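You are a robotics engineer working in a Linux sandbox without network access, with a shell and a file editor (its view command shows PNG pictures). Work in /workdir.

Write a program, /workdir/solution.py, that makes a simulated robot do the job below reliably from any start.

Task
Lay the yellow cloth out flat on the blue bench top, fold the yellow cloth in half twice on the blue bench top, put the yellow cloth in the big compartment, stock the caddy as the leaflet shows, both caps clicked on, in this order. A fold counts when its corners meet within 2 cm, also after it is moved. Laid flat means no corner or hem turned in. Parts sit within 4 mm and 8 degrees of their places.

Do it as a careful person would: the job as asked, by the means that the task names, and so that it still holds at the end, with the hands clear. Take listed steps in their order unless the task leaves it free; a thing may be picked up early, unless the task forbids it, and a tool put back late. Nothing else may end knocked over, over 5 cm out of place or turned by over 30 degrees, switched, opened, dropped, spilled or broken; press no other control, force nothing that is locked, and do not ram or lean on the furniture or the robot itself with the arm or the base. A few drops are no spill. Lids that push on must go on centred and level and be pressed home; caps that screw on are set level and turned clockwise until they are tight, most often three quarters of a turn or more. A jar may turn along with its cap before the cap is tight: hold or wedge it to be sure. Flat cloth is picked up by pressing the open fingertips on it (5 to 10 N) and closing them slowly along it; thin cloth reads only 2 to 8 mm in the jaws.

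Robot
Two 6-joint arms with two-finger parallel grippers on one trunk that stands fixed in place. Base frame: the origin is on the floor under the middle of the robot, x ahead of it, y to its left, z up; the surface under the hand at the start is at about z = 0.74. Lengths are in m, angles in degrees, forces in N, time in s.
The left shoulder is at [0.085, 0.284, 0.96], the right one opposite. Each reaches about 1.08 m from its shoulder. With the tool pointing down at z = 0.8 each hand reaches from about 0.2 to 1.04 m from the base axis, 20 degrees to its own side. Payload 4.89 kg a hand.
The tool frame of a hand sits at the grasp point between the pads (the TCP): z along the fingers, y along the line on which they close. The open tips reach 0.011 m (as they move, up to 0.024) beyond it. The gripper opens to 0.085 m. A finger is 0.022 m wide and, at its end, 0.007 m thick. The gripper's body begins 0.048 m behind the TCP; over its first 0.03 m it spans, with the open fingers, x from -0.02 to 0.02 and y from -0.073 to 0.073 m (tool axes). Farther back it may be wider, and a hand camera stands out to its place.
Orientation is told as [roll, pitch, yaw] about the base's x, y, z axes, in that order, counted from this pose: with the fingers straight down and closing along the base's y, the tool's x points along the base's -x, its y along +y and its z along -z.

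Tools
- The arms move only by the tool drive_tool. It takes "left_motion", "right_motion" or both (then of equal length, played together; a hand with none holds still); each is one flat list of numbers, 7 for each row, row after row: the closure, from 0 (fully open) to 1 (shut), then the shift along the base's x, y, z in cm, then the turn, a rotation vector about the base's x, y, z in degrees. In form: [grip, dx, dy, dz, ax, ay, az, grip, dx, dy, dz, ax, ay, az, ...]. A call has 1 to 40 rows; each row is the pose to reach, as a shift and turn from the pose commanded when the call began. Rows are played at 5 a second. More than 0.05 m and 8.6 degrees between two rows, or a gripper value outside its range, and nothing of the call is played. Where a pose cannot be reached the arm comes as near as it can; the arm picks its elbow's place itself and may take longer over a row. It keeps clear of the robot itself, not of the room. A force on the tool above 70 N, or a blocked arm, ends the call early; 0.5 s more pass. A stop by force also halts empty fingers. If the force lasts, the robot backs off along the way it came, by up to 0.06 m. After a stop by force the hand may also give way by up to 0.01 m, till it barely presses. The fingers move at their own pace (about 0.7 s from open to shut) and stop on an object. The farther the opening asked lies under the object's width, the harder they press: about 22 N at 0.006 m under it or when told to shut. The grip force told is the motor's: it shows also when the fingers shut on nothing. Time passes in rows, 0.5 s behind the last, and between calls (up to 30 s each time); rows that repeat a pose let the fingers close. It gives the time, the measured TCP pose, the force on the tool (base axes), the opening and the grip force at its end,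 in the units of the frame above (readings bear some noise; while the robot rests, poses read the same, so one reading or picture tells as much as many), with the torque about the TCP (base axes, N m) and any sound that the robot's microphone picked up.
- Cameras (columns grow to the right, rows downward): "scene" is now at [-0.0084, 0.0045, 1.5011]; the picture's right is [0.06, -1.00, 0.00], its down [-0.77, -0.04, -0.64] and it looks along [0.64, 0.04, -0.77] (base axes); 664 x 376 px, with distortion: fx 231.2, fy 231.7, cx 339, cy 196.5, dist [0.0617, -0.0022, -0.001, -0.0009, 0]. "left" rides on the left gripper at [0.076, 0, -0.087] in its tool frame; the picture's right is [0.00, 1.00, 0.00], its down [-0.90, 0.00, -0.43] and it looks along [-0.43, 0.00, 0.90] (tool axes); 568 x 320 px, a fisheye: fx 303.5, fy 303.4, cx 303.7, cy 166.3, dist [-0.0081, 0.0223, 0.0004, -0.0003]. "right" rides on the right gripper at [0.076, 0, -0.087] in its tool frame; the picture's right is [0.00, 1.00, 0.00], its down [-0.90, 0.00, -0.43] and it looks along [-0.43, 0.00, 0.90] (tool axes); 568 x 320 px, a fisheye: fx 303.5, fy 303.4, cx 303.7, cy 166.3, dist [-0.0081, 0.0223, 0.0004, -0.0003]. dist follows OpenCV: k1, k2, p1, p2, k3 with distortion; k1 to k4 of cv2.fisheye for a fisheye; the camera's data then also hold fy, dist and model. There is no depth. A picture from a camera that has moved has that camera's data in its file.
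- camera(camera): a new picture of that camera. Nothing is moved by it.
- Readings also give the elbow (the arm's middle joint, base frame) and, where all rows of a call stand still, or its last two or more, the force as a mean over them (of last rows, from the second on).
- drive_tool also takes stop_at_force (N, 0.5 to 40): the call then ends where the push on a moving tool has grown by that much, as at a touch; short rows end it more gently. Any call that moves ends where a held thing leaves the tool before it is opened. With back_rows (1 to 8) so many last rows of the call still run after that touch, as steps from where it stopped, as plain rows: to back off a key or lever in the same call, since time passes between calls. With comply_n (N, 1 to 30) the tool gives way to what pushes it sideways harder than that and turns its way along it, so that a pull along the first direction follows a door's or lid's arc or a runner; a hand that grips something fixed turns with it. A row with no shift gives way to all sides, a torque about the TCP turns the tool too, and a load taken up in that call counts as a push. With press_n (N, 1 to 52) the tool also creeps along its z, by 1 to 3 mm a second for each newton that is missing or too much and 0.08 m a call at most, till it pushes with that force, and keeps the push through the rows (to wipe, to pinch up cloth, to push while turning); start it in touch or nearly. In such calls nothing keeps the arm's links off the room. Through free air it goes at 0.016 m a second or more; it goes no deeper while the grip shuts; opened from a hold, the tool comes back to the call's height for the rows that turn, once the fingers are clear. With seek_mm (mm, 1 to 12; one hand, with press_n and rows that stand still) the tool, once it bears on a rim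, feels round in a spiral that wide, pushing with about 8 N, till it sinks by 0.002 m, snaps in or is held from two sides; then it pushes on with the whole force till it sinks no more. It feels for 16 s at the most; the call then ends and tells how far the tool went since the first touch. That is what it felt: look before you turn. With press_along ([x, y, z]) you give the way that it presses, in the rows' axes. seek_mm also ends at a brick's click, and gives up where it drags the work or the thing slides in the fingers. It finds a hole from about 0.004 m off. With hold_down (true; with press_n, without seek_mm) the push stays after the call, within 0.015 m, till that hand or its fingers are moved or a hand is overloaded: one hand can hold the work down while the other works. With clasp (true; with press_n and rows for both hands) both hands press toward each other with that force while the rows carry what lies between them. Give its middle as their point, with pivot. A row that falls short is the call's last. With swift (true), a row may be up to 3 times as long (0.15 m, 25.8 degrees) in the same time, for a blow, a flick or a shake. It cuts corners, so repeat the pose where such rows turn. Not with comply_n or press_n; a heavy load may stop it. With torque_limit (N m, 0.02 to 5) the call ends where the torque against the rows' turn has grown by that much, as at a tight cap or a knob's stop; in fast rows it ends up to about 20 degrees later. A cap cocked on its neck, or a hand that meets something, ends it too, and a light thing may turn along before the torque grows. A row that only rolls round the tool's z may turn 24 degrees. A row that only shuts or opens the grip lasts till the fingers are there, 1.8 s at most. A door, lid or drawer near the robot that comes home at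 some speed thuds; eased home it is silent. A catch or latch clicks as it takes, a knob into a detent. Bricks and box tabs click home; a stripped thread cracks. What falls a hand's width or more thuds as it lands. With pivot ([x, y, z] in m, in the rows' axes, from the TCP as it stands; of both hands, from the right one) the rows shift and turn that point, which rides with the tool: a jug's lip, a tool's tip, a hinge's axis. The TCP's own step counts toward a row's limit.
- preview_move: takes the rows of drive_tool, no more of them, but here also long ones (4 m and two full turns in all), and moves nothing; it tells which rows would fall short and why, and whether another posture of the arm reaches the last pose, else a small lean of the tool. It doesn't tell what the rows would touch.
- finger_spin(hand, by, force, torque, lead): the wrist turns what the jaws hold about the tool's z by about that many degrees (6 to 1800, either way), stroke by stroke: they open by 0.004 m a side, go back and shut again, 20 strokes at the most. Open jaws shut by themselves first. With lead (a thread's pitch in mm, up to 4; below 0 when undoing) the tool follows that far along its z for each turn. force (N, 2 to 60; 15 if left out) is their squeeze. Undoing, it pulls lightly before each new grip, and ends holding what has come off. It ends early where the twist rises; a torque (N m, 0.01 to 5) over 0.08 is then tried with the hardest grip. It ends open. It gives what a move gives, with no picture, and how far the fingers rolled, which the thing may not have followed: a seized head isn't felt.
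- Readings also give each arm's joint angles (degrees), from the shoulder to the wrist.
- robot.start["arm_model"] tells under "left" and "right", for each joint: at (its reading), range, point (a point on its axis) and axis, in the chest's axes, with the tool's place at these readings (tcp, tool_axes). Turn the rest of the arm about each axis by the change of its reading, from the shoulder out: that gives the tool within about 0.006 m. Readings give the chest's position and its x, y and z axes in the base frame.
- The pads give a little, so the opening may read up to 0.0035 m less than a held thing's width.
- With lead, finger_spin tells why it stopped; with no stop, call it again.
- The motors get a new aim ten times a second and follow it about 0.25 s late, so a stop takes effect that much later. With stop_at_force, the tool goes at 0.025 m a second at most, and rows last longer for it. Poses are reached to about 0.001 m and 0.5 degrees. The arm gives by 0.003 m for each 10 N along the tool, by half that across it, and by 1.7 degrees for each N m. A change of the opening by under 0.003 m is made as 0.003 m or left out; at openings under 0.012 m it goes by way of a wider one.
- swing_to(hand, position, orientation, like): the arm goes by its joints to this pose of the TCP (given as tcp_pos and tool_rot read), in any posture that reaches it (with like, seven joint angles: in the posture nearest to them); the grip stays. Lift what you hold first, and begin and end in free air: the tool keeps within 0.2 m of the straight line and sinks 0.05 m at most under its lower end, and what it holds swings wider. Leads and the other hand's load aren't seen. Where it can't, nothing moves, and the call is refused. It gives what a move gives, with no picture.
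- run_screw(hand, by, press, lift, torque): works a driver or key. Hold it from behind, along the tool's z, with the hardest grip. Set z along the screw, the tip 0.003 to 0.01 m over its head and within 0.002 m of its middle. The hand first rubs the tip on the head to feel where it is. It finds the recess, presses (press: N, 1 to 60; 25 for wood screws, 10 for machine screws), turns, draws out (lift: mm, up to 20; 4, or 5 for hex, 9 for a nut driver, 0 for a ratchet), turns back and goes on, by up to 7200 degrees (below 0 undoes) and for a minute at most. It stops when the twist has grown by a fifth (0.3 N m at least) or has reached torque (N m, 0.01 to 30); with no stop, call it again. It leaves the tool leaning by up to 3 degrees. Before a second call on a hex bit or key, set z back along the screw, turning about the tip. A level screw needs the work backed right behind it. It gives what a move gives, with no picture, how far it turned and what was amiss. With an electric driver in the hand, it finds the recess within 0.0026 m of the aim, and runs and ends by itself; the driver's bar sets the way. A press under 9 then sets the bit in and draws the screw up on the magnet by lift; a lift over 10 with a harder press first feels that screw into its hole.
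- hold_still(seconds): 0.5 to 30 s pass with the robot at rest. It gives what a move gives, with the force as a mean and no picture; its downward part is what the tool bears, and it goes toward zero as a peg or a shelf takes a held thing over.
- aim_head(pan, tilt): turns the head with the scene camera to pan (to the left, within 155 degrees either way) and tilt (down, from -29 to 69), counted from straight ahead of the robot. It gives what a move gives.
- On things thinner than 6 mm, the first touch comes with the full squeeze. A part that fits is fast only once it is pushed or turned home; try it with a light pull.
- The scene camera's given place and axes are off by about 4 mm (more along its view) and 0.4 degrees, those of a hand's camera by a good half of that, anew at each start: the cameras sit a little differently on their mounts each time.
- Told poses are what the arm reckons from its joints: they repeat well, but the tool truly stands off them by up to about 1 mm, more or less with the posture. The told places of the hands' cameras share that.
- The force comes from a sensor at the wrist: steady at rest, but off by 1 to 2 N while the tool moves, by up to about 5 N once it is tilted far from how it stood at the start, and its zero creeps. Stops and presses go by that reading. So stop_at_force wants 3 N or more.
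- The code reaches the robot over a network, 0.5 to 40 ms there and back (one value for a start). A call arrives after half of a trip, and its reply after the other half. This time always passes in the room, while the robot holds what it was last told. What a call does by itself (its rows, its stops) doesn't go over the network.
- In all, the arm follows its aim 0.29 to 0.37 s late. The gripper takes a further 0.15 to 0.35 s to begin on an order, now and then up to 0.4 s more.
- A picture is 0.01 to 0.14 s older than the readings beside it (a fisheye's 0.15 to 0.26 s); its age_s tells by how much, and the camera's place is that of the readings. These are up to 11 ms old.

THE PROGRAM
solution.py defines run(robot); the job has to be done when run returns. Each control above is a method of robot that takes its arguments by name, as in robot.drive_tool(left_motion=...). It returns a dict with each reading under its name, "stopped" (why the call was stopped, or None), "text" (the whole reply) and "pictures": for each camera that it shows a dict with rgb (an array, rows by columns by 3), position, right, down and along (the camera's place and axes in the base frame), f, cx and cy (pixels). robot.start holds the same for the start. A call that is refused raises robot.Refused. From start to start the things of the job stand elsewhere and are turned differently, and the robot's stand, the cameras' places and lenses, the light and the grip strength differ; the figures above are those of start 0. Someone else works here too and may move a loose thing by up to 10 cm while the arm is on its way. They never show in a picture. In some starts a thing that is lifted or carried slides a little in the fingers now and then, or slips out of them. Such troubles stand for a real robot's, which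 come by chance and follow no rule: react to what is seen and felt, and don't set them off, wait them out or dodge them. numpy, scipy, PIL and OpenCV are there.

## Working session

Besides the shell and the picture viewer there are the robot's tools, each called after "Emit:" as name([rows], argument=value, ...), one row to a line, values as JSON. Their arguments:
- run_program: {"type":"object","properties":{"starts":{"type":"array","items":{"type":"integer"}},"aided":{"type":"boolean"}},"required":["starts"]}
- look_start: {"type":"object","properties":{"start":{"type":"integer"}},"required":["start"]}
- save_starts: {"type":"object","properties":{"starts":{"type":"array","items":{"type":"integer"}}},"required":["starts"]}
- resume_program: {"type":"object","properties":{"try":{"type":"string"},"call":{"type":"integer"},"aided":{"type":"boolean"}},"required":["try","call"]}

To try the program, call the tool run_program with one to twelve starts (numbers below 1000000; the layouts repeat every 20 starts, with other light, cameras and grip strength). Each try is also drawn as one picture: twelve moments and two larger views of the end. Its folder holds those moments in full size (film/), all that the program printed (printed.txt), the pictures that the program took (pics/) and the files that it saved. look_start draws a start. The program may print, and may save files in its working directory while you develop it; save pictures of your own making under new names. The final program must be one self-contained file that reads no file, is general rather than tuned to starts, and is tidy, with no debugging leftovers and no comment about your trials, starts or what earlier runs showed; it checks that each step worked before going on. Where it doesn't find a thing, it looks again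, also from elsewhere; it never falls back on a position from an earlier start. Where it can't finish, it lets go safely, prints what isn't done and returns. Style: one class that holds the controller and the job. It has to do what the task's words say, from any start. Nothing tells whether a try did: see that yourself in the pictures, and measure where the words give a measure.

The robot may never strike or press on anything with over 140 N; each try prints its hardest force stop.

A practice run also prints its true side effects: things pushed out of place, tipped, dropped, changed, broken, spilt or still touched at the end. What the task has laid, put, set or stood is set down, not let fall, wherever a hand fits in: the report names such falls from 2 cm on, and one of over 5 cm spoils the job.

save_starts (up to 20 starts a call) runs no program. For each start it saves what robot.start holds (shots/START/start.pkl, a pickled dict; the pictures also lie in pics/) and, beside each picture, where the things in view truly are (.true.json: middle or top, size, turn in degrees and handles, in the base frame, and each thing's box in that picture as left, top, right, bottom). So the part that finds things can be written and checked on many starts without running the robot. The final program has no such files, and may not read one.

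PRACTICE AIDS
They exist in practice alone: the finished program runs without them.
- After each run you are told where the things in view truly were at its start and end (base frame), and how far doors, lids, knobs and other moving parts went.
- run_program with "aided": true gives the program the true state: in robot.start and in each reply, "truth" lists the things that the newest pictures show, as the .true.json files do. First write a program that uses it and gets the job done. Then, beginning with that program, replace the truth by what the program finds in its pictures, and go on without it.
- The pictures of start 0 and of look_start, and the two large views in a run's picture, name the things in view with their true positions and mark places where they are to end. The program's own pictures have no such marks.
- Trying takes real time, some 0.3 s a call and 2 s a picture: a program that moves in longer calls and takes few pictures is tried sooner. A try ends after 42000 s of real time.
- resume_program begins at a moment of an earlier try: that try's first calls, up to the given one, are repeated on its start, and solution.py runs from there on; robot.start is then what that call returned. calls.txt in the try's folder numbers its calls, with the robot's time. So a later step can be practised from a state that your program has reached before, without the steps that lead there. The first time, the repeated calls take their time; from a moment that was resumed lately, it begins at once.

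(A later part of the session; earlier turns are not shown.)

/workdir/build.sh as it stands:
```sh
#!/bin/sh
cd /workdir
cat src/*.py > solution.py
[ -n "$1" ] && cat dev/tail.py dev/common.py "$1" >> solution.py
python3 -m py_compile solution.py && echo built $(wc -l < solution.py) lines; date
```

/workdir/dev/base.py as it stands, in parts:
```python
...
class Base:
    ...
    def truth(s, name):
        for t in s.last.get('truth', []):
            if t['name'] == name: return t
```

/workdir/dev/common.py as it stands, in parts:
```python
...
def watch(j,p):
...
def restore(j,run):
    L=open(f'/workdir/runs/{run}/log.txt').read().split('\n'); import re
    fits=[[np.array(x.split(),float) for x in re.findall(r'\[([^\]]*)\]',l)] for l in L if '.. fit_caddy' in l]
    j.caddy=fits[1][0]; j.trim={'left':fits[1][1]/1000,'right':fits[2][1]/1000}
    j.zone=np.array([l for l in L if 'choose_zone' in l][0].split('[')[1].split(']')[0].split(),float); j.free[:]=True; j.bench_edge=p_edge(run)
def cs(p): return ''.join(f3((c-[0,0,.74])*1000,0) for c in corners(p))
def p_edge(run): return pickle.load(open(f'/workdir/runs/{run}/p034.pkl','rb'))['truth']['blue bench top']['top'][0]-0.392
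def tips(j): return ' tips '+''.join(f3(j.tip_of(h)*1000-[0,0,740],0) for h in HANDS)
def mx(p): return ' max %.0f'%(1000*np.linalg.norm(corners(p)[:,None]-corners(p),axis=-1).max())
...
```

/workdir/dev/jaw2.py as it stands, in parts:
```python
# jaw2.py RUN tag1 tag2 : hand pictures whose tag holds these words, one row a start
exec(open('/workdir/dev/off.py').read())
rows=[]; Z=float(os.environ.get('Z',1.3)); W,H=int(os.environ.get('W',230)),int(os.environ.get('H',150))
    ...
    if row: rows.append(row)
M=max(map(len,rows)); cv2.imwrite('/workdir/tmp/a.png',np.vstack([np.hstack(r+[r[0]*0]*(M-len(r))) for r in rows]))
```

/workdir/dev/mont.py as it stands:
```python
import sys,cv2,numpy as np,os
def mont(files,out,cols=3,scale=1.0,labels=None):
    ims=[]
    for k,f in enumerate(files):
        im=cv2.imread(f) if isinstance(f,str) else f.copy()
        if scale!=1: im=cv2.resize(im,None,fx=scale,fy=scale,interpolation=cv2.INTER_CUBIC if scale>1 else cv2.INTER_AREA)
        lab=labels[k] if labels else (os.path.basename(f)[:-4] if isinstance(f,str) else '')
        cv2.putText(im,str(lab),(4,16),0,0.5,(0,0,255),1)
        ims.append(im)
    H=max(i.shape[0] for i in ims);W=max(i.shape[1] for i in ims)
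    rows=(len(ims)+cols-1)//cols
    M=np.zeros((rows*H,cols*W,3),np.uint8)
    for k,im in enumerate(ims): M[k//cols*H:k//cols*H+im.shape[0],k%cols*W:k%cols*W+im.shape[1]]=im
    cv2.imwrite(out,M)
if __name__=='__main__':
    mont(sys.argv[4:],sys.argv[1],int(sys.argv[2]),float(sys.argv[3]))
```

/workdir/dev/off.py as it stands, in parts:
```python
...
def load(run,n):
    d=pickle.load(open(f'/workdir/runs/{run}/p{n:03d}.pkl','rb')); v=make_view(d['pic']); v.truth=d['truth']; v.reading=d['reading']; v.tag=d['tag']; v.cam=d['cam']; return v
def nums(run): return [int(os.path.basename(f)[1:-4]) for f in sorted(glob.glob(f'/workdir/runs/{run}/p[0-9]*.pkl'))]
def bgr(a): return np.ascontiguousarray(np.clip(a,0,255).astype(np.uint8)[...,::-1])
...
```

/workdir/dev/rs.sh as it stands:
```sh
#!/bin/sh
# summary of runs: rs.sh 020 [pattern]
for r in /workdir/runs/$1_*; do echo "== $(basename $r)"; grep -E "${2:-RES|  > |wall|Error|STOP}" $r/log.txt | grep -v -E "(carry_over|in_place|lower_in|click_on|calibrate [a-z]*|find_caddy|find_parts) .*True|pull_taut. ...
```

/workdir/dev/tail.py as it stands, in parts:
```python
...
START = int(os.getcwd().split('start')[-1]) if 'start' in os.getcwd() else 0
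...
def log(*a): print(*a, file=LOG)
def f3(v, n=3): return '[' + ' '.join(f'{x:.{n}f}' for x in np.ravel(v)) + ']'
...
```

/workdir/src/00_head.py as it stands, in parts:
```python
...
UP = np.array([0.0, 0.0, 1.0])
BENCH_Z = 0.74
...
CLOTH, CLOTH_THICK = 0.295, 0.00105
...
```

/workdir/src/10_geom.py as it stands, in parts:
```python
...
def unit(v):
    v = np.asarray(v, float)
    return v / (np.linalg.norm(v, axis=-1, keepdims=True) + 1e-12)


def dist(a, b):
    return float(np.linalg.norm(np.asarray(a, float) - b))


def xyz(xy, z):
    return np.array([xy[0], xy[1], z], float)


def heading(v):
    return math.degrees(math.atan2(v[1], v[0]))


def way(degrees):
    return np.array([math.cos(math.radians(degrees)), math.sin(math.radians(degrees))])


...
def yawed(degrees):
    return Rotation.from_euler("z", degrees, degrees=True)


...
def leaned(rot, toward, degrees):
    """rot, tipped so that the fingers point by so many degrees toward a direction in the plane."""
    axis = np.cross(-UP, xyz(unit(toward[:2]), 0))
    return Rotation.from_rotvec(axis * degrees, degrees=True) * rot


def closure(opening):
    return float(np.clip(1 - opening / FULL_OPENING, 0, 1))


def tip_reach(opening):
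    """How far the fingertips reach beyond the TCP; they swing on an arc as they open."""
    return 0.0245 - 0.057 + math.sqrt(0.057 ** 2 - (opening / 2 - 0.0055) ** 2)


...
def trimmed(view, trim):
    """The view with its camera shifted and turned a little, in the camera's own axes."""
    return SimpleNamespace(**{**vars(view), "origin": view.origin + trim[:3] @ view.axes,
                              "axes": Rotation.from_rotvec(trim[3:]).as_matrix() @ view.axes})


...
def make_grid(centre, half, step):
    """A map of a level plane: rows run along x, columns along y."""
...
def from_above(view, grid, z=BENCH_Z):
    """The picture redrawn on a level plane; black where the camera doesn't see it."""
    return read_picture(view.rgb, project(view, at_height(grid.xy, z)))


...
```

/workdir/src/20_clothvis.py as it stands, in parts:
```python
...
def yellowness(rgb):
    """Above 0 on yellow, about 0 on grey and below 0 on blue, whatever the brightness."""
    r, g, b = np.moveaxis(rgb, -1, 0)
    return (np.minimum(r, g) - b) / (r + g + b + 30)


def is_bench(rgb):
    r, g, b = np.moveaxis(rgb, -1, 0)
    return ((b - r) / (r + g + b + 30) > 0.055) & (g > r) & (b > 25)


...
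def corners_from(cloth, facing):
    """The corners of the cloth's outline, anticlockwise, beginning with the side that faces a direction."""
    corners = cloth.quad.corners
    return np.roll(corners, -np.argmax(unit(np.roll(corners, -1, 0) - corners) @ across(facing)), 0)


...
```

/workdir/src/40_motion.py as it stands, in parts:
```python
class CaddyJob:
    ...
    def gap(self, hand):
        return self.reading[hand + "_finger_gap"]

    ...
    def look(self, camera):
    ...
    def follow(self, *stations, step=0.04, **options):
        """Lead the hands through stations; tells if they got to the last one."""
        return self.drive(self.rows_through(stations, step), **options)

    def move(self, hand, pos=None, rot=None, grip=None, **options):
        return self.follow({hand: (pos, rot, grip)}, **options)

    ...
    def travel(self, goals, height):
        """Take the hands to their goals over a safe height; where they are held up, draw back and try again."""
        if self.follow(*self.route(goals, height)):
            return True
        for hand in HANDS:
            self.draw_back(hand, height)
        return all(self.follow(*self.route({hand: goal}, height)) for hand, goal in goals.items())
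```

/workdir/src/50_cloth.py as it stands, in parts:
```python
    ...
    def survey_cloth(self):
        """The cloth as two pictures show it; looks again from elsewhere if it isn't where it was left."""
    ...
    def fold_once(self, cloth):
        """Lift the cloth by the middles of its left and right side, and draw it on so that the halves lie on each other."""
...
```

```bash
cd /workdir && python3 - <<'E'
f='dev/common.py'; s=open(f).read()
s=s.replace("j.bench_edge=p_edge(run)","j.bench_edge=float([l for l in L if 'choose_zone ->' in l][0].split()[-1])")
open(f,'w').write(s)
E
cat > dev/x25.py <<'E'
def fp(P,d,al,w,side=-1):
    rot=leaned(yawed(heading(d)-90),d,al)
    return P-side*rot.apply([0,w/2,0])+tip_reach(max(w,.011))*rot.apply(UP),rot
def scoop(j,p,c,r,al=55,w=.045,b=.025):
    K=corners_from(c,way(-90)); hem=K[:2].mean(0); far=K[2:].mean(0); d=unit(far-hem); H='right'
    at=lambda s,z:xyz(hem+s*d,BENCH_Z+z)
    log('RES hem',f3(hem),f3(far),'over %.1f'%(1000*(r-hem[1]))); b=min(b,r-hem[1]-.003)
    j.travel({H:(*fp(at(-.04,.06),d,al,w),closure(w))},.9)
    j.follow({H:fp(at(-.02,-.028),d,al,w)},{H:fp(at(b,-.028),d,al,w)},step=.012); j.look(H); log('RES under',cs(p))
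    j.follow({H:fp(at(b,.002),d,al,w)},step=.006); j.look(H); log('RES raised',cs(p))
    j.follow(*({H:(*fp(at(b,.002),d,al,max(g,.006)),closure(g))} for g in (.035,.025,.015,.015,0,0)),step=.02); j.look(H)
    log('RES shut %.1f'%(1000*j.gap(H)),cs(p),tips(j))
    return hem,far,d,b
def exp(j, p):
    p.show=False; restore(j,'040_start%d'%START); watch(j,p); H='right'
    r=pickle.load(open('/workdir/runs/040_start%d/p002.pkl'%START,'rb'))['truth']['blue bench top']['top'][1]-.77
    j.cloth_at=j.zone,CLOTH+.03; c=j.survey_cloth(); z=j.zone.copy(); j.zone[1]=r+CLOTH/2-.028
    j.fold_once(c); j.zone=z; c=j.survey_cloth(); log('RES halved',cs(p))
    hem,far,d,b=scoop(j,p,c,r); L=dist(hem,far)-2*b
    P=[(.06,.04,30),(.25,.085,10),(.5,.108,0),(.77,.075,-20),(.9,.04,-35),(1,.014,-45)]
    S=[{H:fp(xyz(hem+(b+s*L)*d,BENCH_Z+up),d,al,0)} for s,up,al in P]
    for a,e in ((0,3),(3,4),(4,5),(5,6)):
        j.follow(*S[a:e],step=.012); j.look(H); log('RES on',cs(p),mx(p),tips(j))
    j.move(H,grip=closure(.018)); log('RES open',cs(p),mx(p))
    j.follow({H:(j.pos[H]+xyz(.035*d,.012),)},{H:(j.pos[H]+xyz(.05*d,.06),)},step=.012); log('RES released',cs(p),mx(p))
    j.cloth_at=(hem+3*far)/4,.2; j.survey_cloth()
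E
./build.sh dev/x25.py
```

```text
built 1819 lines
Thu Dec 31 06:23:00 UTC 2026
```

Emit:
resume_program(try="040_start89", call=70, aided=true)

```text
start 89: the program ran to its end; ended at 240 s after 48 calls; force stops 0; side effects: none; picture: runs/041_start89/film.png
truly, at the start (base frame, m): yellow cloth middle [0.649, -0.271, 0.76], its own corners [[0.552, -0.319, 0.741], [0.653, -0.288, 0.741], [0.723, -0.155, 0.742], [0.653, -0.343, 0.741]], 26% lying open; blue bench top top [0.78, 0.17, 0.74], turned -90.0 degrees; big compartment top [0.657, 0.171, 0.748], turned -86.0 degrees; cleaning caddy middle [0.661, 0.112, 0.756], turned -86.0 degrees; spray bottle middle [0.468, 0.203, 0.794], turned -90.0 degrees; dust puffer middle [0.468, 0.142, 0.8], turned -90.0 degrees; gel pot middle [0.484, 0.011, 0.766], turned 110.0 degrees; key brush middle [0.484, -0.053, 0.785], turned -100.0 degrees; swab tube middle [0.402, 0.056, 0.779], turned -36.0 degrees; spray cap middle [0.468, 0.25, 0.756], turned -90.0 degrees; swab tube cap middle [0.41, 0.173, 0.748], turned 110.0 degrees; stock tray middle [0.468, 0.1, 0.746], turned -90.0 degrees; caddy leaflet middle [0.928, 0.123, 0.873], turned -93.0 degrees
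truly, at the end (base frame, m): yellow cloth middle [0.534, -0.399, 0.745], its own corners [[0.47, -0.334, 0.76], [0.466, -0.326, 0.743], [0.465, -0.324, 0.741], [0.547, -0.378, 0.745]], 27% lying open; blue bench top top [0.78, 0.17, 0.74], turned -90.0 degrees; big compartment top [0.657, 0.171, 0.748], turned -86.0 degrees; cleaning caddy middle [0.661, 0.112, 0.756], turned -86.0 degrees; spray bottle middle [0.468, 0.203, 0.794], turned -90.0 degrees; dust puffer middle [0.468, 0.142, 0.8], turned -90.0 degrees; gel pot middle [0.484, 0.011, 0.766], turned 110.0 degrees; key brush middle [0.484, -0.053, 0.785], turned -100.0 degrees; swab tube middle [0.402, 0.056, 0.779], turned -36.0 degrees; spray cap middle [0.468, 0.25, 0.756], turned -90.0 degrees; swab tube cap middle [0.41, 0.173, 0.748], turned 110.0 degrees; stock tray middle [0.468, 0.1, 0.746], turned -90.0 degrees
```

```bash
cd /workdir; dev/rs.sh 041 'RES|wall|Error|STOP|reach|survey_cloth ->' 220; python3 - <<'E'
exec(open('/workdir/dev/off.py').read())
run='041_start89'; ims=[]
for n in nums(run)[-11:]:
    v=load(run,n); im=cv2.resize(bgr(v.rgb),None,fx=.72,fy=.72,interpolation=cv2.INTER_AREA); cv2.putText(im,str(n),(2,14),0,.5,(0,0,255),1); ims.append(im)
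ims+=[ims[0]*0]*(-len(ims)%3); cv2.imwrite('tmp/a.png',np.vstack([np.hstack(ims[i:i+3]) for i in range(0,len(ims),3)]))
E
```

```text
== 041_start89
S 0.96 [290 288 289 288] wavy 4.6 blunt 6.9 | [288 412 287 285 401 289] z[2 2 4 21] open 0.96
S 0.50 [296 147 293 144] wavy 2.3 blunt 5.7 | [292 295 16 4 289 292] z[4 3 1 -12] open 0.51
RES halved [467 -624 4][467 -332 3][466 -329 1][465 -621 -12]
RES hem [0.538 -0.627] [0.538 -0.333] over 27.5
RES under [467 -624 4][467 -332 3][466 -329 1][465 -621 -12]
RES raised [468 -623 4][467 -332 3][466 -329 1][470 -622 -9]
RES shut 2.5 [469 -622 4][467 -332 3][466 -329 1][472 -622 -9]  tips [450 -31 286][538 -602 5]
RES on [469 -463 122][467 -332 3][466 -329 1][543 -509 82]  max 212  tips [450 -31 286][538 -480 108]
RES on [476 -381 73][467 -332 3][466 -329 1][546 -433 50]  max 140  tips [450 -31 286][538 -414 75]
RES on [473 -352 31][467 -332 3][466 -329 1][544 -403 17]  max 109  tips [450 -31 286][538 -382 40]
RES on [468 -337 16][466 -330 3][465 -328 1][547 -385 5]  max 100  tips [450 -31 286][538 -357 14]
RES open [467 -336 15][466 -329 3][465 -327 1][546 -386 5]  max 100
RES released [470 -334 20][466 -326 3][465 -324 1][547 -378 5]  max 98
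#38 t226.7 view_cloth<survey_cloth R[0.5381 -0.2902 0.8798][-45 -0 -0] F[-0.9 -0.9 0.2] T[0.10 -0.14 0.07] g18.3/0  right hand out of reach, approached as far as the arm can: row 2 (row 2: the arm would meet the other ar
S 0.25 [148 147 145 147] wavy 1.5 blunt 2.3 | [19 22 90 3 96 98] z[20 3 1 5] open 0.27
wall 593
```

View /workdir/tmp/a.png

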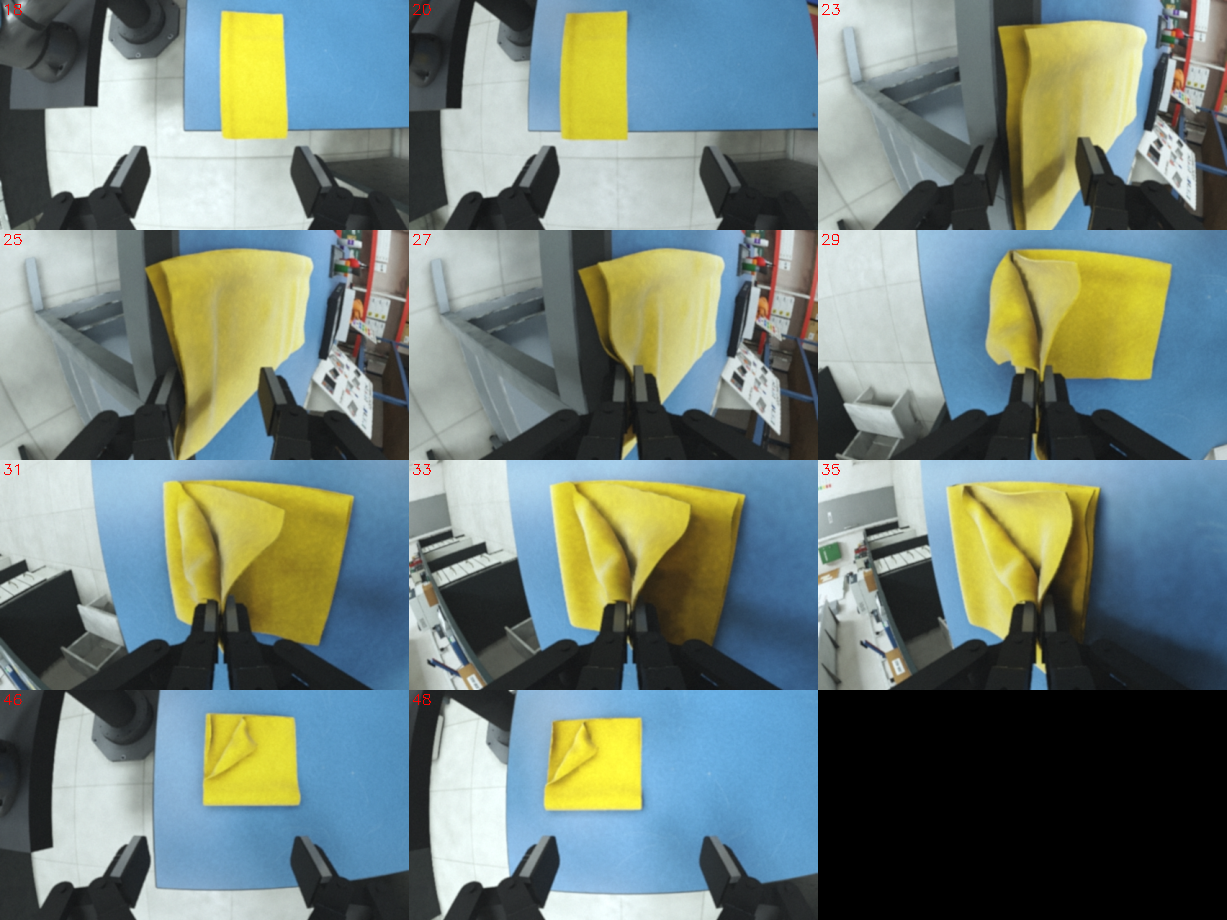

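```bash
cd /workdir
cat > dev/e6.py <<'E'
exec(open('/workdir/dev/off.py').read())
def near_edge(view, middle):
    grid = make_grid(middle, (0.04, 0.25), 0.001)
    top = from_above(view, grid)
    bench, floor = is_bench(top), ~is_bench(top) & (yellowness(top) < 0.12) & (top.min(-1) > 5)
    steps = ndimage.minimum_filter1d(floor, 7, axis=0, origin=3)[:-3] & ndimage.minimum_filter1d(bench, 7, axis=0, origin=-3)[3:]
    found = grid.xy[:-3][steps][:, 0] + 0.0015
    return (float(np.median(found)), len(found), steps.any(0).sum()) if steps.any(0).sum() > 40 else None
import re
for d in sorted(glob.glob('/workdir/runs/040_*')+glob.glob('/workdir/runs/028_*')):
    run=os.path.basename(d); L=open(d+'/log.txt').read().split('\n')
    fits=[[np.array(x.split(),float) for x in re.findall(r'\[([^\]]*)\]',l)] for l in L if '.. fit_caddy' in l]
    z=[l for l in L if 'choose_zone ->' in l][0]; e0=float(z.split()[-1]); zy=float(z.split(']')[0].split()[-1]); out=[]
    for l in L:
        if 'camera right' in l and 'view_cloth' in l: last=int(l.split()[0][1:])
        if '> survey_cloth' in l and len(out)<8:
            v=trimmed(load(run,last),fits[2][1]/1000); e=v.truth['blue bench top']['top'][0]-.39; r=near_edge(v,(e0,zy))
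            out.append('-' if r is None else '%.1f(%d)'%(1000*(r[0]-e),r[2]))
    print(run,*out)
E
python3 dev/e6.py
```

```text
028_start60 -5.0(443) -4.0(400) -5.0(450) -5.0(465) -5.0(478) -5.0(391) -5.0(476) -6.0(473)
028_start61 -4.0(419) -3.0(466) -4.0(488) -4.0(455) -4.0(472) -4.0(445) -4.0(456) -3.0(482)
028_start64 -4.0(414) -3.0(500) -5.0(419) -5.0(388) -5.0(332)
028_start65 -9.0(398) -10.0(420) -10.0(479) -10.0(404) -10.0(396) -9.0(344) -
028_start66 -6.0(375) -6.0(396) -6.0(490) -7.0(438) -5.0(490) -6.0(373) -6.0(486) -6.0(438)
028_start68 -4.0(408) -4.0(455) -3.0(485) -4.0(421) -5.0(413) -5.0(355)
028_start72 -6.0(415) -5.0(405) -5.0(461) -5.0(468) -6.0(452) -6.0(476) -5.0(466) -5.0(483)
028_start73 -6.0(403) -8.0(398) -6.0(500) -6.0(482) -7.0(448) -7.0(425) -7.0(364)
028_start75 -11.0(420) -10.0(444) -10.0(481) -10.0(463) -10.0(423) -11.0(464) -11.0(458) -11.0(468)
028_start76 -6.0(342) -6.0(487) -7.0(442) -7.0(461) -7.0(394) -7.0(455) -7.0(393) -7.0(464)
028_start77 -9.0(387) -9.0(462) -7.0(471) -8.0(463) -8.0(428) -8.0(363) -8.0(429) -8.0(458)
028_start79 -7.0(451) -6.0(465) -6.0(409) -6.0(474) -6.0(409) -5.0(364) -7.0(346)
040_start80 -9.0(448) -8.0(438) -9.0(462) -10.0(413) -9.0(405) -8.0(342)
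040_start81 -6.0(407) -5.0(412) -5.0(457) -6.0(454) -7.0(452) -6.0(457) -5.0(483) -6.0(456)
040_start82 -6.0(434) -8.0(296) -7.0(328) -7.0(249) -8.0(225) -7.0(218)
040_start83 -8.0(447) -8.0(489) -8.0(467) -8.0(478) -8.0(450) -8.0(389) -
040_start84 -8.0(416) -9.0(485) -8.0(417) -9.0(459) -9.0(411) -8.0(464) -9.0(410) -9.0(339)
040_start85 -8.0(408) -5.0(296) -8.0(445) -8.0(437) -8.0(467) -7.0(415) -8.0(443) -8.0(473)
040_start86 -4.0(372) -4.0(166) -4.0(218) -5.0(147) -5.0(248) -4.0(132) -5.0(185)
040_start87 -9.0(433) -7.0(216) -7.0(414) -6.0(418) -7.0(480) -7.0(342) -7.0(246) -8.0(214)
040_start88 -8.0(410) -8.0(448) -8.0(428) -9.0(416) -8.0(475) -8.0(399) -8.0(454) -8.0(409)
040_start89 -5.0(448) -7.0(453) -7.0(405) -7.0(437) -6.0(388) -6.0(394) -6.0(393) -7.0(388)
040_start90 -6.0(450) -5.0(332) -5.0(284) -4.0(473) -4.0(298) -5.0(365) -5.0(391)
040_start91 -3.0(405) -5.0(357) -5.0(363) -5.0(349) -5.0(442) -4.0(372) -5.0(465) -5.0(457)
```

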